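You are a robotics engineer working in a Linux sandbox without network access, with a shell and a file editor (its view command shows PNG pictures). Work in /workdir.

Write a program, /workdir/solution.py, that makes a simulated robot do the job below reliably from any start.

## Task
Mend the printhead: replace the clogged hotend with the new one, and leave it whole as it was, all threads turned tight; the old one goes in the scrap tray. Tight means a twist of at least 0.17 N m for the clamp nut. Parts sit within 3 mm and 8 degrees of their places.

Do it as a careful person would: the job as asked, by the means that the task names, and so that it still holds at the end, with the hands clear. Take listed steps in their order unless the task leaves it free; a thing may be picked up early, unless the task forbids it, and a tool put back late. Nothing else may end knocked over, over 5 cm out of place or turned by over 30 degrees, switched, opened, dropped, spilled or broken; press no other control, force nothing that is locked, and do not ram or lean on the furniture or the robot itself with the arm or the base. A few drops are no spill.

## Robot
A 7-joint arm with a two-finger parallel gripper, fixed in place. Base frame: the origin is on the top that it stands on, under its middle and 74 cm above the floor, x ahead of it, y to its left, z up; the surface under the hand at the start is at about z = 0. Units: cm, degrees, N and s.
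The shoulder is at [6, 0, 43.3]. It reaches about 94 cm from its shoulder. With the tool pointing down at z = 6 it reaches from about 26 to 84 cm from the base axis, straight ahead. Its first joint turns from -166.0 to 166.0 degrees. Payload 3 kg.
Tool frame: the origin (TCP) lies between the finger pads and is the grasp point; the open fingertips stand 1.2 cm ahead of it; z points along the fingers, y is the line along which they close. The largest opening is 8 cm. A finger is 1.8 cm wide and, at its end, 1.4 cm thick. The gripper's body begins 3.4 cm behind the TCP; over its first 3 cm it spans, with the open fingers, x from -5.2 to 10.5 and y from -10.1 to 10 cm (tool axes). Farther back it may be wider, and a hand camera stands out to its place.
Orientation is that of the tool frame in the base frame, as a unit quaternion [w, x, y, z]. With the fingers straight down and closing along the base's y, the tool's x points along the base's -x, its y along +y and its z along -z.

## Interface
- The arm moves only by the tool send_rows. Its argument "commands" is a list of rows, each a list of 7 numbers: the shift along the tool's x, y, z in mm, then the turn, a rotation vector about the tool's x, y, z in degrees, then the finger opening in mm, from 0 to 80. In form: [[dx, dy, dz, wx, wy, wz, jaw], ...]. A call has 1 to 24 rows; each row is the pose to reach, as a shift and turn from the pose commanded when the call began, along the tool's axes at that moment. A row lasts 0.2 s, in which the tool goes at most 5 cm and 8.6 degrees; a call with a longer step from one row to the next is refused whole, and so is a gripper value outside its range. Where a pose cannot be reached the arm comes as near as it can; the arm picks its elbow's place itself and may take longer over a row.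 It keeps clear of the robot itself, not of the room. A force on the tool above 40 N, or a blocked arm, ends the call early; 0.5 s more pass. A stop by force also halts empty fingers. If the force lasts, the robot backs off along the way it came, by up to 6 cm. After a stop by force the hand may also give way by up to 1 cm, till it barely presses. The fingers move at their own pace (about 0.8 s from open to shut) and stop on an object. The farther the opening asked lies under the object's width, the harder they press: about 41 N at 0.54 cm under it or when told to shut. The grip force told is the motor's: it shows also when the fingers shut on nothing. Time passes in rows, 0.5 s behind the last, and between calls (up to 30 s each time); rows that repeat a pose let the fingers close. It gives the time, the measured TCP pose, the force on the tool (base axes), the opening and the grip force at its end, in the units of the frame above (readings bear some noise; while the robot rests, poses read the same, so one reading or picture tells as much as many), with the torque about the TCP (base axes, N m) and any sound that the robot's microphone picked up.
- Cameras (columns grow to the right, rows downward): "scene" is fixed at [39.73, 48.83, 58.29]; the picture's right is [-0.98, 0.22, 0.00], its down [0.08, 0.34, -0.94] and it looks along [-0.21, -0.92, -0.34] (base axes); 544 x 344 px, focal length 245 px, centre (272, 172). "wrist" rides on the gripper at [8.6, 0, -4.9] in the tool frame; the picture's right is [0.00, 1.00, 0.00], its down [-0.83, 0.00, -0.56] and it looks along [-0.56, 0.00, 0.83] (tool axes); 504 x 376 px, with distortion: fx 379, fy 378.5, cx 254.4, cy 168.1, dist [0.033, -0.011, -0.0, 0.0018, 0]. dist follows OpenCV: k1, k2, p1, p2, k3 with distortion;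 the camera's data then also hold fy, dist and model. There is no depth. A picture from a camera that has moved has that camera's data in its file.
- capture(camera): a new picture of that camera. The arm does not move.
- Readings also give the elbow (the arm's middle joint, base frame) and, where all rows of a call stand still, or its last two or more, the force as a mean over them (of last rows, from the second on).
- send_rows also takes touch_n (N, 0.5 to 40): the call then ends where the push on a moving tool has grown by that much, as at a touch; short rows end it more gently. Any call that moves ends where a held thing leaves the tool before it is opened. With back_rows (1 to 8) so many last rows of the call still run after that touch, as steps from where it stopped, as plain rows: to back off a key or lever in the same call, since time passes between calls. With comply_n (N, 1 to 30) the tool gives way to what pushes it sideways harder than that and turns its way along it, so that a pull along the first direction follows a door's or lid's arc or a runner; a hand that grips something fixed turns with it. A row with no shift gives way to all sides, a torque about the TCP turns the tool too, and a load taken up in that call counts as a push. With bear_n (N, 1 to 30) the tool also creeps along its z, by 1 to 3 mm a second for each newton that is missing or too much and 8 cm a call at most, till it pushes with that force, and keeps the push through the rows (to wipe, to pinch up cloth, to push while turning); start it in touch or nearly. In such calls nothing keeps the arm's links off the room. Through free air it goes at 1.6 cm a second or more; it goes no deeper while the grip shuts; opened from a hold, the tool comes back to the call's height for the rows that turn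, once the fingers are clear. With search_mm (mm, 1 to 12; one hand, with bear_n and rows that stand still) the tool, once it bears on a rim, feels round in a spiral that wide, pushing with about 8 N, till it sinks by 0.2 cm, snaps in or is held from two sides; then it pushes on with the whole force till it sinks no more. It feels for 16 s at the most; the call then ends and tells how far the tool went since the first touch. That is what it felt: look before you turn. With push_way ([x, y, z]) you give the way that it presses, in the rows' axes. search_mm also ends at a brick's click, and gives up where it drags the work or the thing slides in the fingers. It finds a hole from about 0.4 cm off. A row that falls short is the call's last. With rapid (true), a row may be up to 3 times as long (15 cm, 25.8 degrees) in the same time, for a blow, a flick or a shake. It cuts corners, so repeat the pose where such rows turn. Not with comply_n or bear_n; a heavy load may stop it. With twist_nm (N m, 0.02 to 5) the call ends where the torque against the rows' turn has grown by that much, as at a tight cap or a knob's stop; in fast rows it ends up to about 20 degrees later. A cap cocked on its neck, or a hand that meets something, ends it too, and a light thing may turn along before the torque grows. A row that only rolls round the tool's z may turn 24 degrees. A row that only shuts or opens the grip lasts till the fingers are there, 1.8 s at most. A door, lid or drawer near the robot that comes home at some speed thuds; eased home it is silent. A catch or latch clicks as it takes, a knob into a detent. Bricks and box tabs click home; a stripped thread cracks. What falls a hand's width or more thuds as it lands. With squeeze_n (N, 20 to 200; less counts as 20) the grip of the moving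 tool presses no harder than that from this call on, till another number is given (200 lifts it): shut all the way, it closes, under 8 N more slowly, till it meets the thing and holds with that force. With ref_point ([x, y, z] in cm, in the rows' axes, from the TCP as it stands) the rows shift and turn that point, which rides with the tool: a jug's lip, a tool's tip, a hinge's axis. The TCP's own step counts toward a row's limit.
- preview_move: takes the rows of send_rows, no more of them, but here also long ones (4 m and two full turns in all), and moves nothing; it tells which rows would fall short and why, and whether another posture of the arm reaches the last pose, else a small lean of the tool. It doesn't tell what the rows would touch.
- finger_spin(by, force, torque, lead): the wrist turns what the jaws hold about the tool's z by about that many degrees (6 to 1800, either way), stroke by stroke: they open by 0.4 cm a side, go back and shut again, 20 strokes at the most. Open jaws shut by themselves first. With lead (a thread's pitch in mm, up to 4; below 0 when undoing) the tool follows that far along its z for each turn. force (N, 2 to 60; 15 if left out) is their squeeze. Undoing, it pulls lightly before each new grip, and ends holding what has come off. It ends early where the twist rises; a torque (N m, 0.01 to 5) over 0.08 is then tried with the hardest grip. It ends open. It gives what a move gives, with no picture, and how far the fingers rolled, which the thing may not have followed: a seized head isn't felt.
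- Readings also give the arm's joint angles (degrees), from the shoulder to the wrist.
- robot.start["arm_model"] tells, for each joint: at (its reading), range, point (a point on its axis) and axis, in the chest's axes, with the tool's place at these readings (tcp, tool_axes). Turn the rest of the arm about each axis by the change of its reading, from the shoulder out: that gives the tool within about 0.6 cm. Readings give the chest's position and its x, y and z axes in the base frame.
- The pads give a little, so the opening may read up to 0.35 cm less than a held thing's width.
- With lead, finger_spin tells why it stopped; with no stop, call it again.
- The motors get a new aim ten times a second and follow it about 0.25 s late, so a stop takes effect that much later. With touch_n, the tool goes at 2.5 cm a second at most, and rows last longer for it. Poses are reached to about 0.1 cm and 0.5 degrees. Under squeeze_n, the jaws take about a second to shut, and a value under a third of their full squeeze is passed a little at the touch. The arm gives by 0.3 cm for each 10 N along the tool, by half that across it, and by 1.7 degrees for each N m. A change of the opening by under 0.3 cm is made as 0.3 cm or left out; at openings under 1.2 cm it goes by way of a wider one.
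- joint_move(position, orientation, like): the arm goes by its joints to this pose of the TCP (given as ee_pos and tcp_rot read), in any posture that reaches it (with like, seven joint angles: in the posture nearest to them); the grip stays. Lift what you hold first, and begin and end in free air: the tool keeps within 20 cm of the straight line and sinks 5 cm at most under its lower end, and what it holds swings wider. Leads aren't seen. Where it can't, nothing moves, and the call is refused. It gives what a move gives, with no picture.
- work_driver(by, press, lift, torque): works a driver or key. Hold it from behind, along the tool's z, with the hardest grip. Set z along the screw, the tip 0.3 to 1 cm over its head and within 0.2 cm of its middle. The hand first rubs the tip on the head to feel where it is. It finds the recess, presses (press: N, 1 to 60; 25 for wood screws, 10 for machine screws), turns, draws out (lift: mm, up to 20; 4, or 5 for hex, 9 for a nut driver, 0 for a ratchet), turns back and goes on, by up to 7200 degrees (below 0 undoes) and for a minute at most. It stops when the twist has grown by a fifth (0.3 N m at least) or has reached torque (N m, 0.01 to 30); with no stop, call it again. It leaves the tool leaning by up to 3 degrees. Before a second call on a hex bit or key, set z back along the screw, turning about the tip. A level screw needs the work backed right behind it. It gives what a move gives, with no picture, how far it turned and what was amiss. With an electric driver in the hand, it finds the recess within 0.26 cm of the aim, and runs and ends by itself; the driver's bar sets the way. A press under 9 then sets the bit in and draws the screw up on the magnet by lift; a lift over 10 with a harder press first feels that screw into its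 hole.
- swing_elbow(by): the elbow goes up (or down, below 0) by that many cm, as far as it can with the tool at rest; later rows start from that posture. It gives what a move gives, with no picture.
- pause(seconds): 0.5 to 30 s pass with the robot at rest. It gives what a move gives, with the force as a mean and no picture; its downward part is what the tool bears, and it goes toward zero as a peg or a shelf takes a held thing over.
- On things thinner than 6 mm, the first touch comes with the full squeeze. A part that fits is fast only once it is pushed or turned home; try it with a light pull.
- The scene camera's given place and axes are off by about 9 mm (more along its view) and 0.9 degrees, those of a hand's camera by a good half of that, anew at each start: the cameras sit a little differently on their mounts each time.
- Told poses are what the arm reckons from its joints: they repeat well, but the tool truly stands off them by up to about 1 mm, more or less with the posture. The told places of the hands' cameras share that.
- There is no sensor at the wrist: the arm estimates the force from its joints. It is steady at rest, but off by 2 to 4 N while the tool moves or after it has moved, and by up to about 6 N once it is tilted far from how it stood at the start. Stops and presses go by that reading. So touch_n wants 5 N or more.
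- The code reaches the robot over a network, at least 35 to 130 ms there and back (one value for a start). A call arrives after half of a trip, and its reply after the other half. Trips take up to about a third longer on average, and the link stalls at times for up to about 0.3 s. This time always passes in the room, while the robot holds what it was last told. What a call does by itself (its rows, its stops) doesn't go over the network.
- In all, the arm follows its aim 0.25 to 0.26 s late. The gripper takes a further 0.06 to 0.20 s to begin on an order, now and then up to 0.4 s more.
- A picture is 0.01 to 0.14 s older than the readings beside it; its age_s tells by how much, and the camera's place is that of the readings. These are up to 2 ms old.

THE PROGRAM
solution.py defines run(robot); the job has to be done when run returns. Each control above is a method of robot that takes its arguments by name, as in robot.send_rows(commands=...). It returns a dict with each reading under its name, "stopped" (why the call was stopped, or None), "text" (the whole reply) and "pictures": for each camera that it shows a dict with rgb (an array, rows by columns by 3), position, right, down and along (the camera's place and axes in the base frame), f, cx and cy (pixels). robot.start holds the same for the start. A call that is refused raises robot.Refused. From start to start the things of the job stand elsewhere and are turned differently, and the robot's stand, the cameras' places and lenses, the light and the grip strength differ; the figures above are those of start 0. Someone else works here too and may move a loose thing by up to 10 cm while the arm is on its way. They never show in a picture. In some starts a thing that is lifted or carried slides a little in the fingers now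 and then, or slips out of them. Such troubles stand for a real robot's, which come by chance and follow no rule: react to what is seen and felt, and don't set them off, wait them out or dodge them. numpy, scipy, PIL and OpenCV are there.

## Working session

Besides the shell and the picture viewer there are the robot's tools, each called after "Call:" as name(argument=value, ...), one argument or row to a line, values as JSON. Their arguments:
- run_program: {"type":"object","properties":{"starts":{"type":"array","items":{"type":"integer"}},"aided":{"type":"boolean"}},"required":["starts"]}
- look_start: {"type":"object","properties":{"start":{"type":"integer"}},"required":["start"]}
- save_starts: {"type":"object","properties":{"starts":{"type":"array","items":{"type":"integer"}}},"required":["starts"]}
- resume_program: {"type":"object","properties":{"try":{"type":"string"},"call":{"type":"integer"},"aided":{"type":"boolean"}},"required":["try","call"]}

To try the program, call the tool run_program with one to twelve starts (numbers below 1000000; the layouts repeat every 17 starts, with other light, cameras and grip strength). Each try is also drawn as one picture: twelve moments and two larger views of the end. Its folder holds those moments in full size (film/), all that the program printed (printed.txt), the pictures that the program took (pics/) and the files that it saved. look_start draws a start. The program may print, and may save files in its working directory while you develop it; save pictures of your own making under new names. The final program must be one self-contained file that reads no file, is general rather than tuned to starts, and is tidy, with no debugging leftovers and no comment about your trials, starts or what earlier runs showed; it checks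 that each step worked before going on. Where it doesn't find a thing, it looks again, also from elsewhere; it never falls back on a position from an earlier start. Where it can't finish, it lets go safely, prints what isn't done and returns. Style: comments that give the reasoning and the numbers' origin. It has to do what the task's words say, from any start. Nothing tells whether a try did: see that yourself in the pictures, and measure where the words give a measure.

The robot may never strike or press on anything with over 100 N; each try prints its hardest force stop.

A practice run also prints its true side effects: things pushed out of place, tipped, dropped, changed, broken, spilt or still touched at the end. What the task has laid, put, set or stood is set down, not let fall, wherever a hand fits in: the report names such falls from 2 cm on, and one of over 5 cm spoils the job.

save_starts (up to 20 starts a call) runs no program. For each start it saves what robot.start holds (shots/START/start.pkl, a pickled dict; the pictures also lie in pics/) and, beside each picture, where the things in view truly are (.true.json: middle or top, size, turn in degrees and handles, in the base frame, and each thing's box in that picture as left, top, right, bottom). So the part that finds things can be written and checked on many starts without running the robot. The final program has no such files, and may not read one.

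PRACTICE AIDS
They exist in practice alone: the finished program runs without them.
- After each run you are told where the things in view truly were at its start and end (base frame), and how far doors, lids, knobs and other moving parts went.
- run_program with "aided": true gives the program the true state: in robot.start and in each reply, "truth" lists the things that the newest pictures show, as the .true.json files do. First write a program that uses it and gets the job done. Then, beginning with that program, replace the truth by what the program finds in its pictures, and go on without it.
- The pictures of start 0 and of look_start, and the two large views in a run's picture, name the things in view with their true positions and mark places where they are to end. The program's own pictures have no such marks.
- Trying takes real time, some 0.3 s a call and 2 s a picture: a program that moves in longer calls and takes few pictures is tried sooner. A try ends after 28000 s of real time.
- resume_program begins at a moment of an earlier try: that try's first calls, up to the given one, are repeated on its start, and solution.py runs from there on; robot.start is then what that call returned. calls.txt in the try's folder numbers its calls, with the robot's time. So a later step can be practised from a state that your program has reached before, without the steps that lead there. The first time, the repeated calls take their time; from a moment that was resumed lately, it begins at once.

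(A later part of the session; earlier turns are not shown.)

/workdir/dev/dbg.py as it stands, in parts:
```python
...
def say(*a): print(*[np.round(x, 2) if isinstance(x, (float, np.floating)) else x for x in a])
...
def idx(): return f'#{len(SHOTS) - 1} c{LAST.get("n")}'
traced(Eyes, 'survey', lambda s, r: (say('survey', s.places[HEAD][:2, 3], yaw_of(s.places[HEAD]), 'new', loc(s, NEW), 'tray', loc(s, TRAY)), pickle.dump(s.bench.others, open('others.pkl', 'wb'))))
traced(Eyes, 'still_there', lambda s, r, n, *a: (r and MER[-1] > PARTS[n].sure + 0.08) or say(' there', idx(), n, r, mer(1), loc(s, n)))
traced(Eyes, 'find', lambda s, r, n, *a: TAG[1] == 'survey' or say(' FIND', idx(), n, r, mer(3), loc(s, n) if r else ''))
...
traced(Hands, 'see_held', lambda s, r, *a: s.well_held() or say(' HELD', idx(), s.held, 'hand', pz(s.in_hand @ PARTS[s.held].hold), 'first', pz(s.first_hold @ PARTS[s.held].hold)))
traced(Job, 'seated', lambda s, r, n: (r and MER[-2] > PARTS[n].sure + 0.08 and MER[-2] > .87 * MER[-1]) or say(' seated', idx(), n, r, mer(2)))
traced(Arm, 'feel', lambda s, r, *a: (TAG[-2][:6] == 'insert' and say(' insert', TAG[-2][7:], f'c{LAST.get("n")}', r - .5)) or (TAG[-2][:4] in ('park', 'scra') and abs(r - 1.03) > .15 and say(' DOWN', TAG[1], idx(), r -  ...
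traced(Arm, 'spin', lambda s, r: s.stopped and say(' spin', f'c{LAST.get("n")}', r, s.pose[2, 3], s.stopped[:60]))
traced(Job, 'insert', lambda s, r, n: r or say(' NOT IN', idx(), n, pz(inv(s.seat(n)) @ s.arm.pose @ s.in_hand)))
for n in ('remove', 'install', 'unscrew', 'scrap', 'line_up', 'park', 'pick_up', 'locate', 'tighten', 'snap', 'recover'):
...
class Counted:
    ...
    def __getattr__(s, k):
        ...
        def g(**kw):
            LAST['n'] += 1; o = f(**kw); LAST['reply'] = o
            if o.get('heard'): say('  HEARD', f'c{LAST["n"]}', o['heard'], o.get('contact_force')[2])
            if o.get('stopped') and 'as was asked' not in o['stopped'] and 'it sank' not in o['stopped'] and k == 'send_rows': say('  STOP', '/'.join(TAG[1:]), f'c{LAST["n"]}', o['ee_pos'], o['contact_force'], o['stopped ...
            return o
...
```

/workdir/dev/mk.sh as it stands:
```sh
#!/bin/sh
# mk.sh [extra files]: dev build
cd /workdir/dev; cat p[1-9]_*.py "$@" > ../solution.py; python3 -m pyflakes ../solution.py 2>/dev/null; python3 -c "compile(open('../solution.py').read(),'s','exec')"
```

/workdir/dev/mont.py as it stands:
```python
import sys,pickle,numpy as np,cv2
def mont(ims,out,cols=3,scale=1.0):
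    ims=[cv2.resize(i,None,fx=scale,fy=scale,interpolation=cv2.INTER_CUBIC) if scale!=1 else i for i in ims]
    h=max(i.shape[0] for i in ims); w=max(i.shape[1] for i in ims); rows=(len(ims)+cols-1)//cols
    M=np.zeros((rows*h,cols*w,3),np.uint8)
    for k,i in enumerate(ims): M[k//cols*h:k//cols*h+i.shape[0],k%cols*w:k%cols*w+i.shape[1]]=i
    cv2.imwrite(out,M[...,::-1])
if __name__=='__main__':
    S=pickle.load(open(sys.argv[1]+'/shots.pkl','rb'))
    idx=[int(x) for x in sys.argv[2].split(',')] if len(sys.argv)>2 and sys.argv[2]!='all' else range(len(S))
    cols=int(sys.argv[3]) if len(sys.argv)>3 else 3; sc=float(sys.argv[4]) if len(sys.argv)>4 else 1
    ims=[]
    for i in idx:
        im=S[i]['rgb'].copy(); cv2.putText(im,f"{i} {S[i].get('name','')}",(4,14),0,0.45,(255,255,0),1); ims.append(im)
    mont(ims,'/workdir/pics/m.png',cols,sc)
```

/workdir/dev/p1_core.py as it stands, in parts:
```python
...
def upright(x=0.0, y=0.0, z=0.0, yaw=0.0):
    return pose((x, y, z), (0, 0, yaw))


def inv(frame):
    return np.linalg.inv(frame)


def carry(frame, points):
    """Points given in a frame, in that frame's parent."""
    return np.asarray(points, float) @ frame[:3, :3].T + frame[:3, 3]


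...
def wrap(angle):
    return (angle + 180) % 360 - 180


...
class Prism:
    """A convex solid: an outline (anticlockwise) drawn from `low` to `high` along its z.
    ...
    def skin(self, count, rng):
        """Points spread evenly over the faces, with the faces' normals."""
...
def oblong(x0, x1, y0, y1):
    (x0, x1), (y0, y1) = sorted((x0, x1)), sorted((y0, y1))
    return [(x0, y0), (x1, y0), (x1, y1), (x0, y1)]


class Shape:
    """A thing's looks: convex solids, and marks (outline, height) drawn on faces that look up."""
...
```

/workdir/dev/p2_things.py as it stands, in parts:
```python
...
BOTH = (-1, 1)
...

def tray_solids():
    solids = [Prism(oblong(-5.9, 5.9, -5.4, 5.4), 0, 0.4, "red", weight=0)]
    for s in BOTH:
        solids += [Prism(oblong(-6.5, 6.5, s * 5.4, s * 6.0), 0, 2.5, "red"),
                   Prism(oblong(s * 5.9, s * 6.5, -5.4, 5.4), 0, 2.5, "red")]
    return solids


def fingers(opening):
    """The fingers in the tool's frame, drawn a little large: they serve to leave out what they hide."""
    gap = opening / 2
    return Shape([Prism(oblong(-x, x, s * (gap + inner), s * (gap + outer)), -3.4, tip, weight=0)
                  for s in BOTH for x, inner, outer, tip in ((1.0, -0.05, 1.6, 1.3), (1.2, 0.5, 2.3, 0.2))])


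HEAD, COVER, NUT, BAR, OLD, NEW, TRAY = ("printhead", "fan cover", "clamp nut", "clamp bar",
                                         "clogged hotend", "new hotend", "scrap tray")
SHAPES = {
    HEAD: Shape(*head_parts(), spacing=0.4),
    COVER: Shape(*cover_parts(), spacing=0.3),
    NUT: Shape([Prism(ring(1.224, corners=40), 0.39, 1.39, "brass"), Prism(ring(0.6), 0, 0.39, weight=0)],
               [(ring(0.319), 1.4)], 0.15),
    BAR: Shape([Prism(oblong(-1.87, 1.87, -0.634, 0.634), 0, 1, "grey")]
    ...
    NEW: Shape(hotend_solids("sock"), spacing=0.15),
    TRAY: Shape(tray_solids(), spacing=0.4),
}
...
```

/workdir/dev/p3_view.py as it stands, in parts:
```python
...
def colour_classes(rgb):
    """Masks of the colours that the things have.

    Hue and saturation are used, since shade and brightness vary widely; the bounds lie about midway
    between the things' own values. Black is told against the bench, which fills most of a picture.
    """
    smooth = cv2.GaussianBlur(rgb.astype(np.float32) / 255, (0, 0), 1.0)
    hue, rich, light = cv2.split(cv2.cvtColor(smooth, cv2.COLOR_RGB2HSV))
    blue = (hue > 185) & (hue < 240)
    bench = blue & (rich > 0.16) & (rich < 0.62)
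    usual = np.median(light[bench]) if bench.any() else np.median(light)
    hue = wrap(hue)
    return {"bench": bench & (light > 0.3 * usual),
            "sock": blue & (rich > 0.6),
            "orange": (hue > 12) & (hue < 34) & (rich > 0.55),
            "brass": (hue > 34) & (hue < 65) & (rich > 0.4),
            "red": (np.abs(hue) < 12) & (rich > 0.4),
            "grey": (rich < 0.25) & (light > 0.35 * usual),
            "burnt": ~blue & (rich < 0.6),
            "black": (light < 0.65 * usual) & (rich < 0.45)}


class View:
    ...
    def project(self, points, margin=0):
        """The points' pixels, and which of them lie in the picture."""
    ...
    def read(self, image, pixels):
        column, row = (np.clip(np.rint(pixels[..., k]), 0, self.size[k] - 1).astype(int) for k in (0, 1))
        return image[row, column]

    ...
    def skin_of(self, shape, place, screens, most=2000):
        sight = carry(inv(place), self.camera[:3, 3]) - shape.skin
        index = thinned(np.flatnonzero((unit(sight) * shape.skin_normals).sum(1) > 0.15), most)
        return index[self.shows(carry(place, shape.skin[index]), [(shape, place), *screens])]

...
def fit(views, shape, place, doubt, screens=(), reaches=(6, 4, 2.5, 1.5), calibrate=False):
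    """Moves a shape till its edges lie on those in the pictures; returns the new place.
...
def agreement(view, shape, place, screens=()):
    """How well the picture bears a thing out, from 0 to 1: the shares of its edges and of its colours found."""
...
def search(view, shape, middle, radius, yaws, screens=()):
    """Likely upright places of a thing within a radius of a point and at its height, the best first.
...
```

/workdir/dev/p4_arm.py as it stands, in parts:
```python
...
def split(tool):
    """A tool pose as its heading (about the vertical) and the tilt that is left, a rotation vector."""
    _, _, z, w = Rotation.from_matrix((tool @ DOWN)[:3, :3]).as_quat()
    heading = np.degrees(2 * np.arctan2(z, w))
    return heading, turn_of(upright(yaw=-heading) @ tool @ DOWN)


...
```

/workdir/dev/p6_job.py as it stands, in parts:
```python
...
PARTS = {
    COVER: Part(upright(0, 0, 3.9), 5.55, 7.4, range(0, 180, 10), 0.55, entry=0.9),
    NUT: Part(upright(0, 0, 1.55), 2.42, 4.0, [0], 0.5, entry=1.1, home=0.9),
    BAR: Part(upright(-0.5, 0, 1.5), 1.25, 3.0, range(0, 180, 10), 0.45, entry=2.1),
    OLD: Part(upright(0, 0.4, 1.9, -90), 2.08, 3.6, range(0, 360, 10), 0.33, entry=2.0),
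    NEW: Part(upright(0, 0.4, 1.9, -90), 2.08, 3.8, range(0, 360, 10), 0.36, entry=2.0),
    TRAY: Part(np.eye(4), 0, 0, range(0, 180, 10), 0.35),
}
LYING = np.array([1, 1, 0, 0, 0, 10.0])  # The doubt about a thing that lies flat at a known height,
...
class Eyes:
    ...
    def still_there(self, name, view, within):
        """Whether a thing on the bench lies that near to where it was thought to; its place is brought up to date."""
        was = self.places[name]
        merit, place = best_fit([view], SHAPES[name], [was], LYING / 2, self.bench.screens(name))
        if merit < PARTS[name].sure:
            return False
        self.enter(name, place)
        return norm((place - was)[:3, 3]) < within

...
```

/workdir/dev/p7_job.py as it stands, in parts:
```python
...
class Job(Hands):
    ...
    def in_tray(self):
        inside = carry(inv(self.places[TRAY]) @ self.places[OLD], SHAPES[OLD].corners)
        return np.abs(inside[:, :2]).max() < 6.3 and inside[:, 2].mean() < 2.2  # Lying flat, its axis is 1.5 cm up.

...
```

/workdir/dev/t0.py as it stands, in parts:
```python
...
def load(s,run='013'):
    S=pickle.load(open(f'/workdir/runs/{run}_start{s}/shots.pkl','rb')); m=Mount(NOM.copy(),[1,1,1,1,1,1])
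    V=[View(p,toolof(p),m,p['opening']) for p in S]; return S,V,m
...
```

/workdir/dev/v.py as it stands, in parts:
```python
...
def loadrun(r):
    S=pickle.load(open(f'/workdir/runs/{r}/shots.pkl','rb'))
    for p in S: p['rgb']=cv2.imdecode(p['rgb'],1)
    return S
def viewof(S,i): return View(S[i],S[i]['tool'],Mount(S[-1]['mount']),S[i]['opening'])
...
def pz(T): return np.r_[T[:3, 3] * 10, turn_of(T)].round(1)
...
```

```bash
cd /workdir/dev; python3 v.py 016_start20:18,19,20+016_start40:34+016_start43:27,29 3 1
cat > t7.py <<'EOF'
from v import *
for spec in sys.argv[1:]:
    r,i,n=spec.split(':'); i=int(i); n=globals()[n]
    S=loadrun(r); p=S[i]; v=viewof(S,i); pl=dict(S[i+1]['places']); 
    if p['held']: pl[p['held']]=p['places'][p['held']]
    scr=[(SHAPES[k],T) for k,T in pl.items() if k!=n]
    T=pl[n]; sh=SHAPES[n]; idx=v.skin_of(sh,T,scr); px=v.project(carry(T,sh.skin[idx]))[0]
    hsv=cv2.cvtColor(cv2.GaussianBlur(p['rgb'].astype(np.float32)/255,(0,0),1),cv2.COLOR_RGB2HSV); h=v.read(hsv,px); h[:,0]=wrap(h[:,0])
    print(spec,np.round(agreement(v,sh,T,scr),2),np.percentile(h,[10,50,90],axis=0).T.round(2).tolist())
EOF
python3 t7.py 016_start20:18:TRAY 016_start20:19:TRAY 016_start20:20:TRAY 016_start40:18:TRAY 016_start40:34:NUT 016_start40:10:NUT 016_start20:10:NUT
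```

```text
016_start20:18:TRAY [0.18 0.94] [[1.92, 2.84, 3.44], [0.51, 0.59, 0.7], [0.19, 0.41, 0.56]]
016_start20:19:TRAY [0.38 0.89] [[-2.0, 2.76, 3.53], [0.42, 0.57, 0.64], [0.21, 0.47, 0.57]]
016_start20:20:TRAY [0.46 0.76] [[-147.49, 2.74, 3.3], [0.28, 0.53, 0.58], [0.28, 0.56, 0.69]]
016_start40:18:TRAY [0.17 0.95] [[3.34, 4.52, 6.06], [0.44, 0.63, 0.74], [0.18, 0.32, 0.66]]
016_start40:34:NUT [0.8  0.45] [[25.59, 35.93, 56.73], [0.25, 0.74, 0.85], [0.21, 0.33, 0.41]]
016_start40:10:NUT [0.31 0.68] [[23.31, 36.67, 39.06], [0.13, 0.73, 0.75], [0.33, 0.42, 0.79]]
016_start20:10:NUT [0.32 0.66] [[24.58, 40.07, 47.47], [0.04, 0.62, 0.7], [0.5, 0.62, 0.87]]
```

View /workdir/pics/m.png

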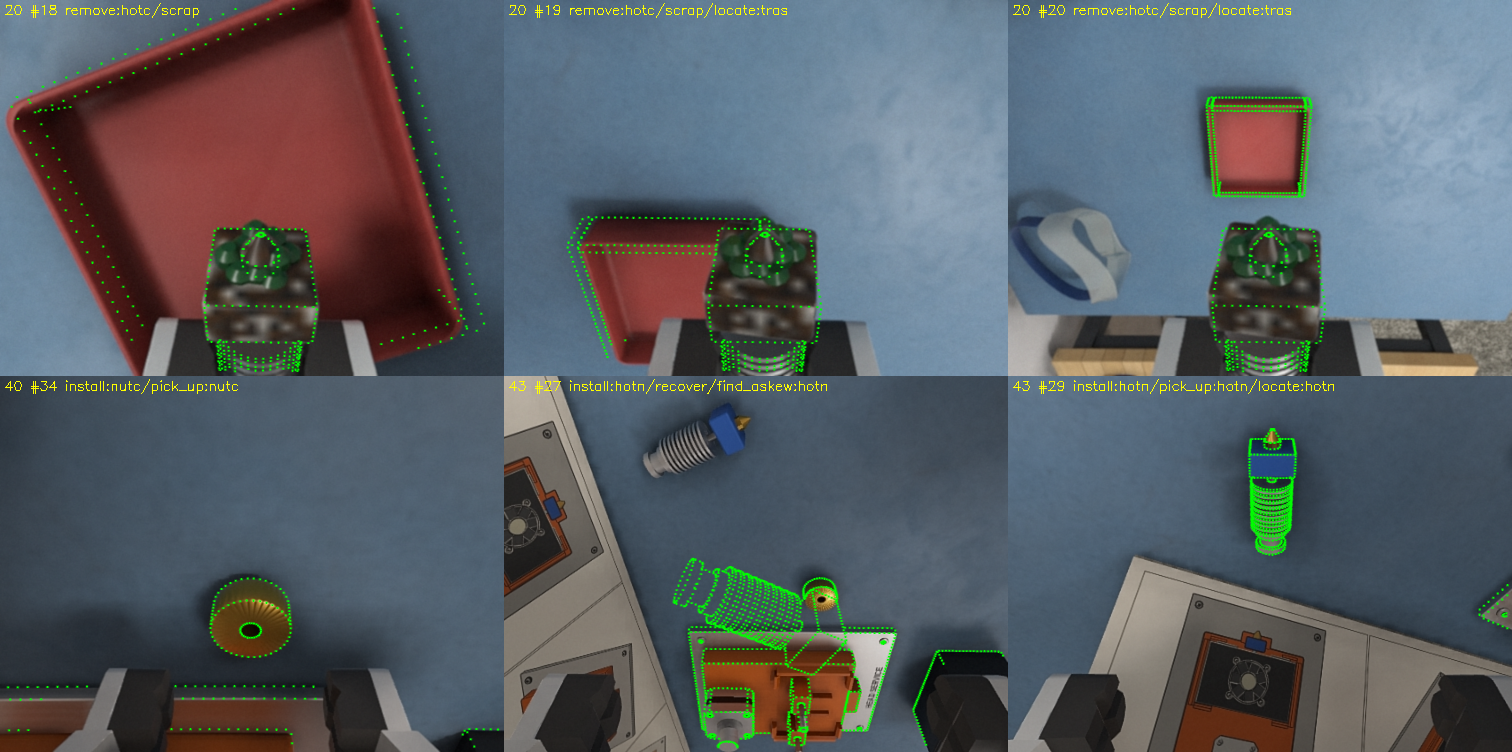

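```bash
cd /workdir/dev; python3 - <<'EOF'
import json,glob
for s in (0,3,5):
    for f in glob.glob(f'/workdir/shots/{s}/pics/*scene*.true.json'):
        d=json.load(open(f)); d=d if isinstance(d,list) else d.get('things',d)
        print([t for t in d if 'tray' in t['name']])
EOF
cat > t8.py <<'EOF'
from v import *
for r in sorted(glob.glob('/workdir/runs/01[3-6]_*')):
    r=r.split('/')[-1]
    try: S=loadrun(r)
    except Exception: continue
    out={}
    for i,p in enumerate(S):
        if not p.get('places') or i+1>=len(S): continue
        pl=S[i+1]['places']; v=viewof(S,i)
        hsv=cv2.cvtColor(cv2.GaussianBlur(p['rgb'].astype(np.float32)/255,(0,0),1),cv2.COLOR_RGB2HSV)
        for n,c in ((NUT,'brass'),(HEAD,'orange')):
            if n==NUT and (pl[n][2,3]>.1 or 'nut' not in p['name']): continue
            if n==HEAD and i>20: continue
            scr=[(SHAPES[k],T) for k,T in pl.items() if k!=n]; sh=SHAPES[n]; idx=v.skin_of(sh,pl[n],scr); idx=idx[sh.skin_colours[idx]==c]
            if len(idx): out.setdefault(c,[]).append(v.read(hsv,v.project(carry(pl[n],sh.skin[idx]))[0]))
    print(r,{c:np.percentile(np.vstack(h)[:,0],[15,50,85]).round(0).tolist() for c,h in out.items()})
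EOF
python3 t8.py; python3 v.py 016_start40:18,20+016_start42:18,20 2 1.3 raw
```

```text
[{'name': 'scrap tray', 'top': [84.0, -34.0, 0.4], 'size': [11.6, 10.6], 'yaw': 180.0}]
[{'name': 'scrap tray', 'top': [83.4, 35.4, 0.4], 'size': [11.6, 10.6], 'yaw': -135.0}]
[{'name': 'scrap tray', 'top': [76.4, 35.4, 0.4], 'size': [11.6, 10.6], 'yaw': -135.0}]
014_start19 {'orange': [18.0, 20.0, 22.0], 'brass': [37.0, 40.0, 65.0]}
014_start20 {'orange': [19.0, 21.0, 23.0], 'brass': [40.0, 44.0, 106.0]}
015_start20 {'orange': [19.0, 21.0, 22.0]}
015_start29 {'orange': [17.0, 20.0, 22.0], 'brass': [38.0, 45.0, 211.0]}
015_start31 {'orange': [18.0, 20.0, 22.0], 'brass': [37.0, 42.0, 59.0]}
016_start20 {'orange': [19.0, 21.0, 23.0], 'brass': [40.0, 45.0, 84.0]}
016_start21 {'orange': [17.0, 20.0, 22.0], 'brass': [39.0, 48.0, 212.0]}
016_start40 {'orange': [18.0, 21.0, 22.0], 'brass': [33.0, 38.0, 80.0]}
016_start41 {'orange': [19.0, 21.0, 23.0], 'brass': [39.0, 42.0, 73.0]}
016_start42 {'orange': [19.0, 21.0, 23.0], 'brass': [38.0, 43.0, 144.0]}
016_start43 {'orange': [18.0, 20.0, 22.0], 'brass': [36.0, 41.0, 194.0]}
```

View /workdir/pics/m.png

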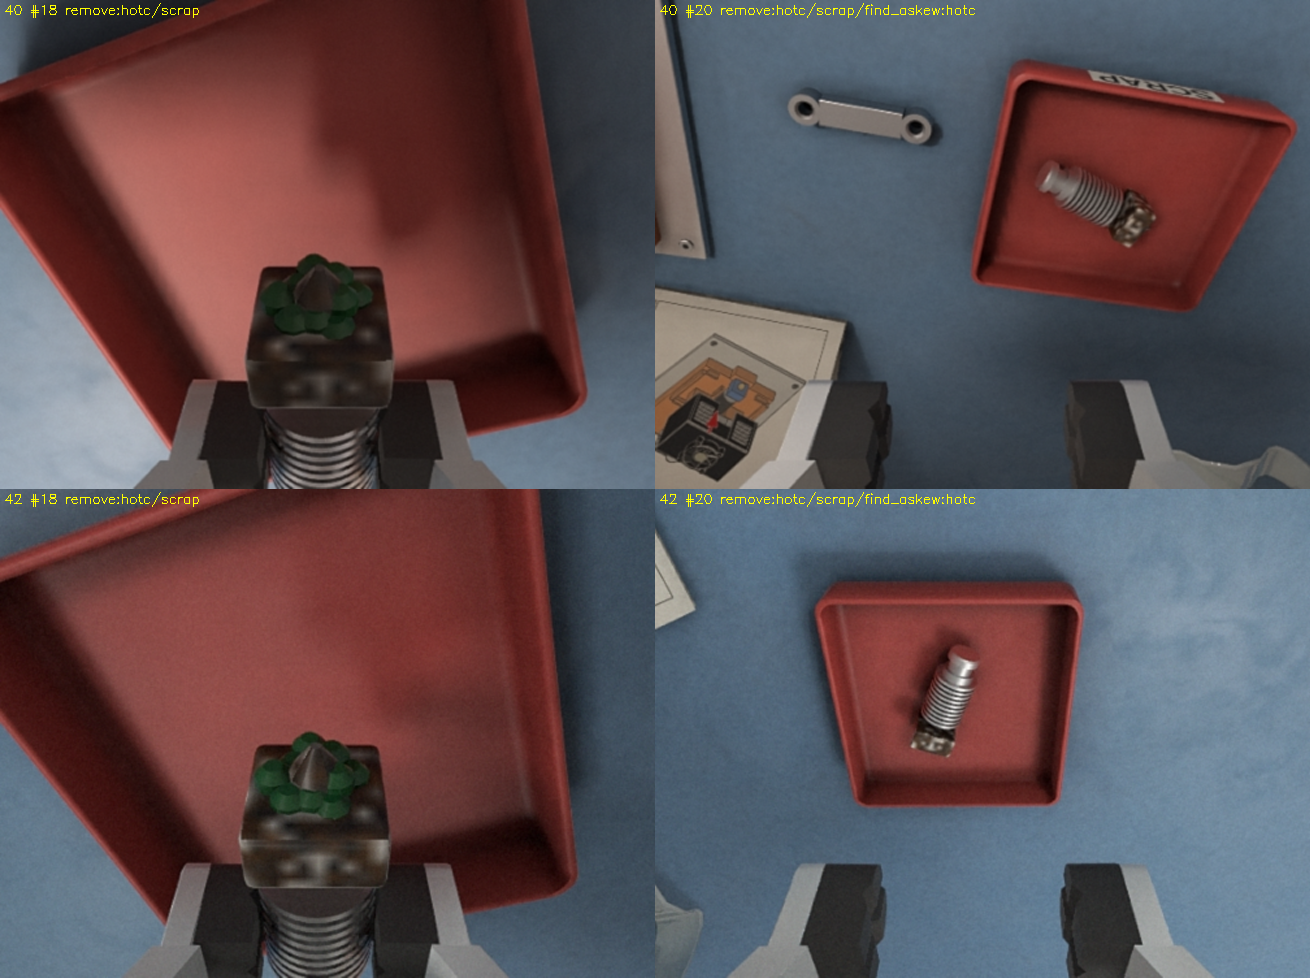

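```bash
cd /workdir/dev; cat > t9.py <<'EOF'
from v import *
def tray(a,b,h,a0,b0,c=0.5):
    sol=[Prism(oblong(-5.8,5.8,-5.3,5.3),0,0.4,"red",weight=0)]
    for s in BOTH: sol+=[Prism(oblong(-a,a,s*5.3,s*b),0,h,"red",weight=0),Prism(oblong(s*5.8,s*a,-5.3,5.3),0,h,"red",weight=0)]
    def rim(a,b): return np.array([(a-c,-b),(a,c-b),(a,b-c),(a-c,b),(c-a,b),(-a,b-c),(-a,c-b),(c-a,-b)])
    return Shape(sol,[(rim(a,b),h),(rim(a0,b0),0)],0.4)
data=[]
for r in ('016_start20','016_start21','016_start40','016_start41','016_start42','016_start43'):
    S=loadrun(r)
    for i,p in enumerate(S[:24]):
        if 'scrap' in p['name'] or i==6:
            pl=p['places'] or S[7]['places']
            data.append((viewof(S,i),pl[HEAD]@upright(-29,2),[(SHAPES[k],T) for k,T in pl.items() if k!=TRAY],r,i))
def score(x,pr=False):
    sh=tray(*x); o=[]
    for v,T,scr,r,i in data:
        T2=fit([v],sh,T,LYING/4,scr,(6,3,1.5)); o.append(agreement(v,sh,T2,scr)[0])
        if pr: print(r[-2:],i,round(o[-1],2),pz(inv(T)@T2)[[0,1,5]],end=' | ')
    return np.mean(o)
x=np.array([6.2,5.7,2.5,6.2,5.7]); best=score(x); print(best)
for st in (.12,.06,.03):
    for rep in range(2):
        for k in range(5):
            for s in (1,-1):
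                y=x.copy(); y[k]+=s*st; m=score(y)
                if m>best: best,x=m,y; break
    print(x,best)
score(x,True)
EOF
time python3 t9.py
```

```text
0.7453744332091571
[6.32 5.82 2.62 6.08 5.58] 0.9069501590776677
[6.32 5.82 2.56 6.08 5.58] 0.9104971011768779
[6.32 5.82 2.59 6.08 5.58] 0.9174068085785233
20 6 0.93 [3.7 2.3 0. ] | 20 18 0.92 [0.9 0.5 0. ] | 20 19 0.96 [3.2 0.1 0.1] | 20 20 0.96 [ 3.6  1.2 -0.2] | 20 21 0.95 [ 2.9 -0.1 -0.1] | 20 22 0.94 [2.4 0.7 0. ] | 20 23 0.96 [ 3.  -0.   0.1] | 21 6 0.94 [2.8 1.3 0.2] | 21 18 0.92 [0.6 0.  0.1] | 21 19 0.93 [ 1.  -0.5  0.1] | 21 20 0.95 [1.5 0.3 0.1] | 21 21 0.95 [1.1 0.7 0.2] | 40 6 0.9 [0.8 2.1 0. ] | 40 18 0.9 [-1.5  1.3 -0. ] | 40 19 0.87 [0.4 0.5 0.1] | 40 20 0.96 [-0.8  0.7 -0. ] | 40 21 0.94 [-0.3  0.6  0. ] | 40 22 0.98 [-0.5  0.9  0. ] | 41 6 0.94 [2.3 1.5 0.2] | 41 18 0.9 [ 0.2  1.7 -0. ] | 41 19 0.89 [-0.8  0.4  0.1] | 41 20 0.91 [ 1.7  1.8 -0.1] | 41 21 0.96 [0.6 1.6 0.1] | 42 6 0.93 [2.3 1.3 0.1] | 42 18 0.67 [ 0.1  0.3 -0.1] | 42 19 0.9 [-1.2  0.1  0. ] | 42 20 0.84 [-0.3  0.6 -0.1] | 42 21 0.94 [-0.7  0.9  0. ] | 43 6 0.95 [2.3 0.7 0. ] | 43 18 0.79 [-0.1 -0.2 -0.2] | 43 19 0.92 [ 2.8  1.3 -0.2] | 43 20 0.9 [ 1.2  0.5 -0.1] | 43 21 0.97 [ 2.5  1.3 -0.1] | 43 22 0.91 [2.2 2.5 0.2] | 
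real	0m44.628s
user	0m44.755s
sys	0m0.076s
```

```bash
cd /workdir/dev
cat > sub.py <<'EOF'
def sub(f, a, b, n=1):
    s = open(f).read(); assert s.count(a) >= 1, (f, a); s = s.replace(a, b) if n == 0 else s.replace(a, b, n); open(f, 'w').write(s)
EOF
python3 - <<'EOF'
from sub import sub
s=open('p2_things.py').read(); a=s.index('def tray_solids'); b=s.index('def fingers')
s=s[:a]+'''def tray_parts():
    """Only its outline counts, round the rim and round the foot: the inner edges are red on red."""
    def rim(x, y, cut=0.5):
        half = np.array([(x - cut, -y), (x, cut - y), (x, y - cut), (x - cut, y)])
        return np.vstack([half, -half])

    solids = [Prism(oblong(-5.8, 5.8, -5.3, 5.3), 0, 0.4, "red", weight=0)]
    for s in BOTH:
        solids += [Prism(oblong(-6.3, 6.3, s * 5.3, s * 5.8), 0, 2.6, "red", weight=0),
                   Prism(oblong(s * 5.8, s * 6.3, -5.3, 5.3), 0, 2.6, "red", weight=0)]
    return solids, [(rim(6.3, 5.8), 2.6), (rim(6.08, 5.58), 0)]


'''+s[b:]
s=s.replace('Shape(tray_solids(), spacing=0.4)','Shape(*tray_parts(), spacing=0.4)')
open('p2_things.py','w').write(s)
sub('p3_view.py','(hue > 12) & (hue < 34)','(hue > 12) & (hue < 30)')
sub('p3_view.py','(hue > 34) & (hue < 65)','(hue > 30) & (hue < 65)')
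sub('p6_job.py','range(0, 180, 10), 0.35)','range(0, 180, 10), 0.5)')
sub('p6_job.py','''        if merit < PARTS[name].sure:
            return False
        self.enter''','''        if merit < 0.75 * PARTS[name].sure:  # Where a thing is expected, less will do than in a search.
            return False
        self.enter''')
sub('p7_job.py','< 6.3 and inside','< 6.1 and inside')
sub('dbg.py','MER[-1] > PARTS[n].sure + 0.08) or say(\' there','MER[-1] > PARTS[n].sure) or say(\' there')
sub('dbg.py','MER[-2] > PARTS[n].sure + 0.08','MER[-2] > PARTS[n].sure + 0.03')
sub('dbg.py',"s.stopped and say(' spin'","s.stopped and 'come off' not in s.stopped and say(' spin'")
sub('dbg.py',"s.stopped[:60]))\ntraced(Job, 'insert'","s.stopped[:60].replace('the twist at the wrist rose to the torque asked for','ok')))\ntraced(Job, 'insert'")
sub('dbg.py',"if o.get('heard'): say","if o.get('heard') and not (o['heard'] == 'pop' and LAST['n'] < 30): say")
EOF
./mk.sh dbg.py
```

```text
(no output)
```

Call:
run_program(
  starts=[37,44,45,46,47,48,49,50,51,52,53,56],
)

```text
start 37: the program ran to its end; ended at 684 s after 181 calls; force stops 0; side effects: none; picture: runs/017_start37/film.png
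truly, at the start (base frame, cm): new hotend middle [50.1, 10.0, 1.1], turned -108.0 degrees; fan cover middle [61.5, 16.3, 5.1], turned -135.0 degrees; clogged hotend middle [60.3, 17.4, 3.3], turned -135.0 degrees; scrap tray top [83.4, 35.4, 0.4], turned -135.0 degrees; printhead leaflet middle [73.3, -10.5, 13.3], turned -137.0 degrees
truly, at the end (base frame, cm): new hotend middle [60.4, 17.5, 3.3], turned -136.0 degrees; fan cover middle [61.5, 16.3, 5.1], turned -135.0 degrees; clogged hotend middle [81.9, 35.3, 1.5], turned 117.0 degrees; scrap tray top [83.4, 35.4, 0.4], turned -135.0 degrees; printhead leaflet middle [73.3, -10.5, 13.3], turned -137.0 degrees; scrap tray middle [83.4, 35.4, 1.3], turned -135.0 degrees
survey [61.45 16.36] -135.09 new [12.5 -3.5  0.  25.3] tray [ -28.8    2.1    0.  -179.7]
 DOWN remove:hotc #18 c76 -0.13
 ASKEW #21 c85 clogged hotend [0.59] [-278.8    8.     3.4   -3.4   -3.2 -107.9]
 insert hotn c100 0.02
 insert barc c120 0.05
 insert nutc c137 0.65
 spin c142 135.0 6.71 ok
 there #39 c157 fan cover False [0.01] [ -2.  -14.1   0.    0.3]
 there #40 c159 fan cover False [0.0] [ -2.  -14.1   0.    0.3]
 FIND #40 c159 fan cover True [0.01, 0.0, 0.82] [-10.6 -10.9   0.    0.1]
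 insert covf c174 0.45
  HEARD c175 snap 2.7
The new hotend is in, the clamp is tight, the cover is on and the old hotend lies in the tray.

start 44: the program ran to its end; ended at 731 s after 178 calls; force stops 0; side effects: none; picture: runs/017_start44/film.png
truly, at the start (base frame, cm): new hotend middle [28.4, 4.9, 1.1], turned -155.0 degrees; fan cover middle [47.4, 9.2, 5.1], turned -135.0 degrees; clogged hotend middle [46.2, 10.4, 3.3], turned -135.0 degrees; scrap tray top [69.3, 28.3, 0.4], turned -135.0 degrees; printhead leaflet middle [62.9, -6.8, 13.3], turned -138.0 degrees; scrap tray middle [69.3, 28.3, 1.3], turned -135.0 degrees
truly, at the end (base frame, cm): new hotend middle [46.2, 10.4, 3.3], turned -135.0 degrees; fan cover middle [47.4, 9.2, 5.1], turned -135.0 degrees; clogged hotend middle [69.3, 28.0, 1.5], turned -66.0 degrees; scrap tray top [69.4, 28.3, 0.4], turned -135.0 degrees; printhead leaflet middle [62.9, -6.8, 13.3], turned -138.0 degrees; scrap tray middle [69.4, 28.3, 1.3], turned -135.0 degrees
survey [47.38  9.19] -134.81 new [ 16.5 -10.3   0.  -20.3] tray [ -28.7    2.2    0.  -179.8]
 ASKEW #21 c83 clogged hotend [0.55] [-288.    22.6    3.9   -0.1   -0.2   68.7]
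 insert hotn c98 0.0
 insert barc c116 0.04
 insert nutc c133 0.65
 spin c138 544.0 6.57 ok
 insert covf c164 0.12
  HEARD c169 snap 16.7
The new hotend is in, the clamp is tight, the cover is on and the old hotend lies in the tray.

start 45: the program ran to its end; ended at 344 s after 127 calls; force stops 0; side effects: none; picture: runs/017_start45/film.png
truly, at the start (base frame, cm): new hotend middle [11.2, -30.4, 1.1], turned 172.0 degrees; fan cover middle [16.3, -47.4, 5.1], turned 135.0 degrees; clogged hotend middle [17.4, -46.2, 3.3], turned 135.0 degrees; scrap tray top [35.4, -69.3, 0.4], turned 135.0 degrees; scrap tray middle [35.4, -69.3, 1.3], turned 135.0 degrees
truly, at the end (base frame, cm): new hotend middle [11.2, -30.4, 1.1], turned 172.0 degrees; clamp bar middle [15.6, -48.1, 4.6], turned 135.0 degrees; clamp nut middle [13.7, -46.2, 5.8], turned 135.0 degrees; fan cover middle [15.8, -36.0, 3.3], turned 99.0 degrees; clogged hotend middle [17.4, -46.2, 3.3], turned 135.0 degrees; scrap tray top [35.4, -69.3, 0.4], turned 135.0 degrees; printhead leaflet middle [-2.0, -74.3, 13.3], turned 134.0 degrees
survey [ 16.26 -47.32] 135.25 new [ -10.9   37.6    0.  -171.2] tray [-28.6   2.2   0.    0. ]
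  STOP remove:covf/park c24 [21.95, -42.45, 9.11] [-0.3, -2.5, 0.1] stopped in row 8: the held thing left the tool; the commande
 ASKEW #11 c32 fan cover [0.56] [  22.3 -152.4    9.1   -0.4    0.2  -28. ]
 there #13 c37 fan cover True [0.54] [  2.2 -15.3   0.9 -27.9]
 there #14 c44 fan cover False [0.07] [  2.2 -15.3   0.9 -27.9]
 FIND #14 c44 fan cover False [0.54, 0.07, 0.34] 
 ASKEW #17 c50 fan cover [0.55] [  33.5 -128.7    8.9   -0.     0.   -27.5]
 there #20 c61 fan cover False [0.09] [  3.4 -12.9   0.9 -27.7]
 FIND #20 c61 fan cover False [0.56, 0.09, 0.26] 
 ASKEW #23 c67 fan cover [0.55] [  45.4 -105.5    9.     0.1   -0.   -27.4]
 there #25 c71 fan cover True [0.55] [  4.5 -10.6   0.9 -27.6]
 there #26 c78 fan cover False [0.08] [  4.5 -10.6   0.9 -27.6]
 FIND #26 c78 fan cover False [0.55, 0.08, 0.4] 
 ASKEW #29 c84 fan cover [0.57] [ 59.7 -98.7   9.4  -0.1  -0.1 -26.5]
 there #31 c88 fan cover True [0.54] [  6.   -9.9   0.9 -26.6]
 there #32 c95 fan cover False [0.04] [  6.   -9.9   0.9 -26.6]
 FIND #32 c95 fan cover False [0.54, 0.04, 0.37] 
 ASKEW #35 c101 fan cover [0.44] [ 79.7 -74.4  12.    1.7  15.  -34.7]
 there #36 c103 fan cover False [0.32] [  8.   -7.4   1.2 -35.3]
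 FIND #36 c103 fan cover False [0.44, 0.32, 0.33] 
 ASKEW #39 c109 fan cover [0.43] [ 80.7 -74.7   9.9   3.    9.5 -35.8]
 there #40 c111 fan cover True [0.42] [  8.1  -7.3   1.  -34.9]
 there #41 c113 fan cover False [0.25] [  8.1  -7.3   1.  -34.9]
 there #42 c115 fan cover True [0.44] [  8.1  -7.3   1.  -34.8]
 there #43 c117 fan cover False [0.26] [  8.1  -7.3   1.  -34.8]
 there #44 c119 fan cover True [0.43] [  8.1  -7.3   1.  -34.7]
 there #45 c121 fan cover False [0.26] [  8.1  -7.3   1.  -34.7]
 there #46 c123 fan cover True [0.44] [  8.1  -7.4   1.  -34.8]
 there #47 c125 fan cover False [0.25] [  8.1  -7.4   1.  -34.8]
Stopped, because the fan cover can't be picked up. Not done: take out the fan cover; take out the clamp nut; take out the clamp bar; take out the clogged hotend; put in the new hotend; put in the clamp bar; put in the clamp nut; put in the fan cover.

start 46: the program ran to its end; ended at 709 s after 192 calls; force stops 0; side effects: none; picture: runs/017_start46/film.png
truly, at the start (base frame, cm): new hotend middle [3.2, -33.1, 1.1], turned 125.0 degrees; fan cover middle [9.2, -47.4, 5.1], turned 135.0 degrees; clogged hotend middle [10.4, -46.2, 3.3], turned 135.0 degrees; scrap tray top [28.3, -69.3, 0.4], turned 135.0 degrees; printhead leaflet middle [-1.8, -72.7, 13.3], turned 151.0 degrees
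truly, at the end (base frame, cm): new hotend middle [10.4, -46.1, 3.3], turned 135.0 degrees; fan cover middle [9.2, -47.4, 5.1], turned 135.0 degrees; clogged hotend middle [28.0, -69.2, 1.5], turned 153.0 degrees; scrap tray top [28.3, -69.3, 0.4], turned 135.0 degrees; printhead leaflet middle [-1.8, -72.7, 13.3], turned 151.0 degrees; scrap tray middle [28.3, -69.3, 1.3], turned 135.0 degrees
survey [  9.17 -47.37] 134.89 new [ 14.4  -5.8   0.  -11.4] tray [-28.7   2.1   0.    0.2]
 ASKEW #21 c82 clogged hotend [0.52] [-287.5   21.2    4.5   -0.     0.6   17.6]
 there #23 c87 new hotend False [0.01] [ 14.4  -5.9   0.  -10.2]
 there #24 c89 new hotend False [0.01] [ 14.4  -5.9   0.  -10.2]
 FIND #24 c89 new hotend False [0.01, 0.01, 0.0] 
 ASKEW #27 c95 new hotend [0.58] [ 126.9 -124.6    0.     0.     0.    -9.6]
 insert hotn c109 0.94
 insert barc c132 0.03
 insert nutc c149 0.67
 spin c154 184.0 6.77 ok
 insert covf c180 0.15
  HEARD c184 snap 7.9
The new hotend is in, the clamp is tight, the cover is on and the old hotend lies in the tray.

start 47: the program ran to its end; ended at 453 s after 112 calls; force stops 1, the hardest at 49 N; side effects: none; picture: runs/017_start47/film.png
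truly, at the start (base frame, cm): new hotend middle [35.8, 24.2, 1.1], turned -80.0 degrees; fan cover middle [32.0, 45.0, 5.1], turned -90.0 degrees; clogged hotend middle [30.4, 45.0, 3.3], turned -90.0 degrees; scrap tray top [34.0, 74.0, 0.4], turned -90.0 degrees; scrap tray middle [34.0, 74.0, 1.3], turned -90.0 degrees
truly, at the end (base frame, cm): new hotend middle [30.4, 45.0, 3.3], turned -90.0 degrees; clamp bar middle [22.5, 39.0, 0.5], turned -103.0 degrees; clamp nut middle [32.0, 32.9, 0.7], turned 83.0 degrees; fan cover middle [17.6, 45.3, 2.9], turned -91.0 degrees; clogged hotend middle [33.7, 72.9, 1.5], turned 112.0 degrees; scrap tray top [34.0, 74.0, 0.4], turned -90.0 degrees; printhead leaflet middle [60.9, 48.5, 13.3], turned -95.0 degrees; scrap tray middle [34.0, 74.0, 1.3], turned -90.0 degrees
survey [32.   44.98] -89.74 new [20.8  3.8  0.   9.3] tray [ -28.6    2.2    0.  -179.7]
  STOP remove:barc/park c57 [26.46, 38.8, 6.63] [0.0, -0.7, -0.9] stopped in row 6: the held thing left the tool; the commande
 ASKEW #17 c65 clamp bar [0.51] [ 59.6 -95.4   0.    0.    0.  -12.7]
 ASKEW #23 c88 clogged hotend [0.52] [-279.    17.1    4.1   -1.8   -1.5 -158. ]
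 insert hotn c103 0.02
  STOP install:barc/pick_up:barc c110 [22.45, 39.68, 5.96] [0.8, -1.6, 4.4] stopped in row 6: the force on the tool passed its limit at 
Stopped, because the arm was stopped on its way (stopped in row 6: the force on the tool passed its limit at 49 N (the readings are from after the stop); the commanded pose is now the measured one). Not done: put in the clamp bar; put in the clamp nut; put in the fan cover.

start 48: the program ran to its end; ended at 692 s after 184 calls; force stops 0; side effects: none; picture: runs/017_start48/film.png
truly, at the start (base frame, cm): new hotend middle [17.1, 42.3, 1.1], turned -56.0 degrees; fan cover middle [32.0, 50.0, 5.1], turned -90.0 degrees; clogged hotend middle [30.4, 50.0, 3.3], turned -90.0 degrees; scrap tray top [34.0, 79.0, 0.4], turned -90.0 degrees
truly, at the end (base frame, cm): new hotend middle [30.3, 50.1, 3.3], turned -91.0 degrees; fan cover middle [32.0, 50.0, 5.1], turned -90.0 degrees; clogged hotend middle [33.3, 77.2, 1.5], turned 161.0 degrees; scrap tray top [34.0, 79.0, 0.4], turned -90.0 degrees; printhead leaflet middle [60.8, 46.8, 13.3], turned -86.0 degrees; scrap tray middle [34.0, 79.0, 1.3], turned -90.0 degrees
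survey [31.9 50. ] -89.79 new [  7.5 -15.    0.   41.3] tray [ -28.7    2.1    0.  -179.6]
 ASKEW #21 c85 clogged hotend [0.57] [-271.6   13.2    3.4   -0.5   -0.  -108.9]
 insert hotn c100 0.01
 insert barc c119 0.89
 insert nutc c137 0.64
 spin c142 184.0 6.71 ok
 insert covf c168 0.53
  HEARD c175 snap 14.6
The new hotend is in, the clamp is tight, the cover is on and the old hotend lies in the tray.

start 49: the program ran to its end; ended at 672 s after 177 calls; force stops 0; side effects: none; picture: runs/017_start49/film.png
truly, at the start (base frame, cm): new hotend middle [22.4, -22.8, 1.1], turned 166.0 degrees; fan cover middle [40.0, -27.0, 5.1], turned 180.0 degrees; clogged hotend middle [40.0, -25.4, 3.3], turned 180.0 degrees; scrap tray top [69.0, -29.0, 0.4], turned 180.0 degrees; printhead leaflet middle [44.9, -56.9, 13.3], turned 173.0 degrees; scrap tray middle [69.0, -29.0, 1.3], turned 180.0 degrees
truly, at the end (base frame, cm): new hotend middle [40.0, -25.3, 3.3], turned 180.0 degrees; fan cover middle [40.0, -27.0, 5.1], turned 180.0 degrees; clogged hotend middle [68.8, -29.1, 1.5], turned -160.0 degrees; scrap tray top [69.0, -29.0, 0.4], turned 180.0 degrees; printhead leaflet middle [44.9, -56.9, 13.3], turned 173.0 degrees; scrap tray middle [69.0, -29.0, 1.3], turned 180.0 degrees
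survey [ 39.99 -26.99] -179.95 new [ 17.6  -4.2   0.  -15. ] tray [-28.7   2.1   0.    0.2]
 ASKEW #21 c82 clogged hotend [0.54] [-288.1   21.5    3.9   -0.     0.5   19.9]
 insert hotn c96 1.06
 insert barc c115 0.05
 insert nutc c132 0.66
 spin c137 180.0 6.73 ok
 insert covf c163 0.16
  HEARD c168 snap 14.4
The new hotend is in, the clamp is tight, the cover is on and the old hotend lies in the tray.

start 50: the program ran to its end; ended at 768 s after 206 calls; force stops 1, the hardest at 40 N; side effects: none; picture: runs/017_start50/film.png
truly, at the start (base frame, cm): new hotend middle [49.5, 9.4, 1.1], turned -159.0 degrees; fan cover middle [61.5, 16.3, 5.1], turned -135.0 degrees; clogged hotend middle [60.3, 17.4, 3.3], turned -135.0 degrees; scrap tray top [83.4, 35.4, 0.4], turned -135.0 degrees
truly, at the end (base frame, cm): new hotend middle [60.3, 17.5, 3.3], turned -135.0 degrees; fan cover middle [61.5, 16.3, 5.1], turned -135.0 degrees; clogged hotend middle [82.1, 35.2, 1.5], turned 112.0 degrees; scrap tray top [83.4, 35.4, 0.4], turned -135.0 degrees; printhead leaflet middle [82.1, 1.6, 13.3], turned -147.0 degrees; scrap tray middle [83.4, 35.4, 1.3], turned -135.0 degrees
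survey [61.43 16.3 ] -134.72 new [ 13.3  -3.7   0.  -24.1] tray [ -28.6    2.1    0.  -179.7]
  STOP remove:nutc/park/feel c44 [45.81, 17.65, 1.97] [0.1, -1.2, 0.2] stopped in row 9: the force on the tool passed its limit at 
 ASKEW #21 c86 clogged hotend [0.55] [-278.7   11.5    3.9   -0.7   -2.  -113.2]
 insert hotn c101 -0.02
 HELD #30 c117 clamp bar hand [ 1.1  0.2 -0.4 -0.   0.2 -0. ] first [-0.5  0.  -0.4  0.   0.2 -0. ]
 HELD #31 c119 clamp bar hand [ 3.   0.1 -0.4 -0.   0.2  0. ] first [-0.5  0.  -0.4  0.   0.2 -0. ]
 HELD #32 c121 clamp bar hand [ 3.1  0.1 -0.4 -0.   0.2  0. ] first [-0.5  0.  -0.4  0.   0.2 -0. ]
 NOT IN #32 c121 clamp bar [ 0.3 -0.5 25.8 -0.1 -0.2 -0.1]
 DOWN install:barc #32 c124 0.27
 insert barc c142 -0.01
 insert nutc c161 0.62
 spin c166 542.0 6.64 ok
 insert covf c192 0.15
  HEARD c197 snap 14.4
The new hotend is in, the clamp is tight, the cover is on and the old hotend lies in the tray.

start 51: the program ran to its end; ended at 352 s after 82 calls; force stops 0; side effects: none; picture: runs/017_start51/film.png
truly, at the start (base frame, cm): new hotend middle [42.4, -30.0, 1.1], turned -142.0 degrees; fan cover middle [55.0, -32.0, 5.1], turned 180.0 degrees; scrap tray top [84.0, -34.0, 0.4], turned 180.0 degrees
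truly, at the end (base frame, cm): new hotend middle [42.4, -30.0, 1.1], turned -142.0 degrees; clamp nut middle [43.0, -20.0, 0.7], turned -4.0 degrees; fan cover middle [55.0, -18.0, 2.9], turned 180.0 degrees; clogged hotend middle [82.2, -33.2, 1.5], turned 10.0 degrees; scrap tray top [84.0, -34.0, 0.4], turned 180.0 degrees; scrap tray middle [84.0, -34.0, 1.3], turned 180.0 degrees; printhead leaflet middle [61.9, -54.9, 13.3], turned -173.0 degrees; safety goggles middle [102.0, -62.0, 3.7], turned -165.0 degrees
survey [ 55.03 -32.  ] -179.97 new [12.6 -2.   0.  37.8] tray [ -28.8    2.1    0.  -180. ]
 DOWN remove:hotc #18 c76 0.37
Stopped, because the arm can't reach where it should go. Not done: take out the clogged hotend; put in the new hotend; put in the clamp bar; put in the clamp nut; put in the fan cover.

start 52: the program ran to its end; ended at 341 s after 62 calls; force stops 0; side effects: none; picture: runs/017_start52/film.png
truly, at the start (base frame, cm): new hotend middle [21.2, 36.5, 1.1], turned -114.0 degrees; fan cover middle [22.0, 50.0, 5.1], turned -90.0 degrees; clogged hotend middle [20.4, 50.0, 3.3], turned -90.0 degrees; scrap tray top [24.0, 79.0, 0.4], turned -90.0 degrees; printhead leaflet middle [44.3, 42.5, 13.3], turned -100.0 degrees; test cube middle [56.0, 10.0, 1.3], turned -70.0 degrees; test cube middle [53.0, 4.0, 1.3], turned -25.0 degrees; printed pot middle [57.0, -6.0, 3.5], turned -90.0 degrees
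truly, at the end (base frame, cm): new hotend middle [21.2, 36.5, 1.1], turned -114.0 degrees; clamp bar middle [4.9, 40.4, 0.5], turned -115.0 degrees; clamp nut middle [12.0, 37.9, 0.7], turned -77.0 degrees; fan cover middle [8.0, 50.0, 2.9], turned -90.0 degrees; clogged hotend middle [20.4, 50.0, 3.3], turned -90.0 degrees; scrap tray top [24.0, 79.0, 0.4], turned -90.0 degrees; printhead leaflet middle [44.3, 42.5, 13.3], turned -100.0 degrees
survey [22.06 49.97] -90.12 new [ 13.5  -0.9   0.  -24.7] tray [ -28.7    2.2    0.  -179.7]
Stopped, because the arm can't reach where it should go. Not done: take out the clamp bar; take out the clogged hotend; put in the new hotend; put in the clamp bar; put in the clamp nut; put in the fan cover.

start 53: the program ran to its end; ended at 716 s after 181 calls; force stops 0; side effects: none; picture: runs/017_start53/film.png
truly, at the start (base frame, cm): new hotend middle [25.3, 31.4, 1.1], turned -117.0 degrees; fan cover middle [40.3, 37.5, 5.1], turned -135.0 degrees; clogged hotend middle [39.1, 38.7, 3.3], turned -135.0 degrees; scrap tray top [62.2, 56.6, 0.4], turned -135.0 degrees; printhead leaflet middle [66.4, 25.1, 13.3], turned -124.0 degrees; test cube middle [36.1, -14.8, 1.3], turned -115.0 degrees; test cube middle [29.7, -17.0, 1.3], turned -70.0 degrees
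truly, at the end (base frame, cm): new hotend middle [39.1, 38.7, 3.3], turned -135.0 degrees; fan cover middle [40.3, 37.5, 5.1], turned -135.0 degrees; clogged hotend middle [61.3, 55.6, 1.5], turned 136.0 degrees; scrap tray top [62.2, 56.6, 0.4], turned -135.0 degrees; printhead leaflet middle [66.4, 25.1, 13.3], turned -124.0 degrees; scrap tray middle [62.2, 56.6, 1.3], turned -135.0 degrees
survey [40.24 37.5 ] -134.69 new [15.  -6.3  0.  17.9] tray [-28.6   2.2   0.  179.9]
 ASKEW #21 c85 clogged hotend [0.6] [-276.9   21.6    3.1    0.8    0.8  -89.4]
 insert hotn c100 -0.01
 insert barc c118 0.04
 insert nutc c135 0.64
 spin c140 216.0 6.71 ok
 insert covf c166 0.56
  HEARD c172 snap 13.0
The new hotend is in, the clamp is tight, the cover is on and the old hotend lies in the tray.

start 56: the program ran to its end; ended at 720 s after 186 calls; force stops 0; side effects: none; picture: runs/017_start56/film.png
truly, at the start (base frame, cm): new hotend middle [44.7, 3.7, 1.1], turned -161.0 degrees; fan cover middle [54.4, 16.3, 5.1], turned -135.0 degrees; clogged hotend middle [53.3, 17.4, 3.3], turned -135.0 degrees; scrap tray top [76.4, 35.4, 0.4], turned -135.0 degrees; scrap tray middle [76.4, 35.4, 1.3], turned -135.0 degrees; printhead leaflet middle [73.5, -4.3, 13.3], turned -126.0 degrees
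truly, at the end (base frame, cm): new hotend middle [53.3, 17.4, 3.3], turned -135.0 degrees; fan cover middle [54.4, 16.3, 5.1], turned -135.0 degrees; clogged hotend middle [75.1, 34.6, 1.5], turned 71.0 degrees; scrap tray top [76.4, 35.4, 0.4], turned -135.0 degrees; printhead leaflet middle [73.5, -4.3, 13.3], turned -126.0 degrees; scrap tray middle [76.4, 35.4, 1.3], turned -135.0 degrees
survey [54.48 16.26] -134.9 new [ 15.9   2.    0.  -26.2] tray [ -28.7    2.1    0.  -179.9]
 ASKEW #21 c84 clogged hotend [0.51] [-276.3   16.7    0.    -0.    -0.  -153.9]
 insert hotn c99 -0.02
 insert barc c119 0.06
 insert nutc c136 0.62
 spin c141 253.0 6.58 ok
 insert covf c169 0.47
  HEARD c176 snap 7.2
The new hotend is in, the clamp is tight, the cover is on and the old hotend lies in the tray.
```

```bash
cd /workdir/dev; python3 v.py 017_start45:9,10,11,13,14+017_start47:15,16,17,27 3 1; for r in 51 52; do tail -7 ../runs/017_start$r/calls.txt | cut -c1-250; done; grep -E "^ *(2[2-6]) " ../runs/017_start45/calls.txt | cut -c1-200
```

```text
76 339.5 s send_rows
77 340.5 s send_rows
78 342.1 s send_rows
79 345.1 s send_rows
80 348.5 s send_rows
81 349.5 s send_rows
82 351.5 s send_rows
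56 330.6 s send_rows
57 333.9 s send_rows
58 335.8 s send_rows
59 336.9 s send_rows
60 337.9 s send_rows
61 338.9 s send_rows
62 341.4 s send_rows
22 64.2 s capture
23 66.6 s send_rows
24 68.8 s send_rows
25 69.5 s send_rows
26 71.5 s send_rows
```

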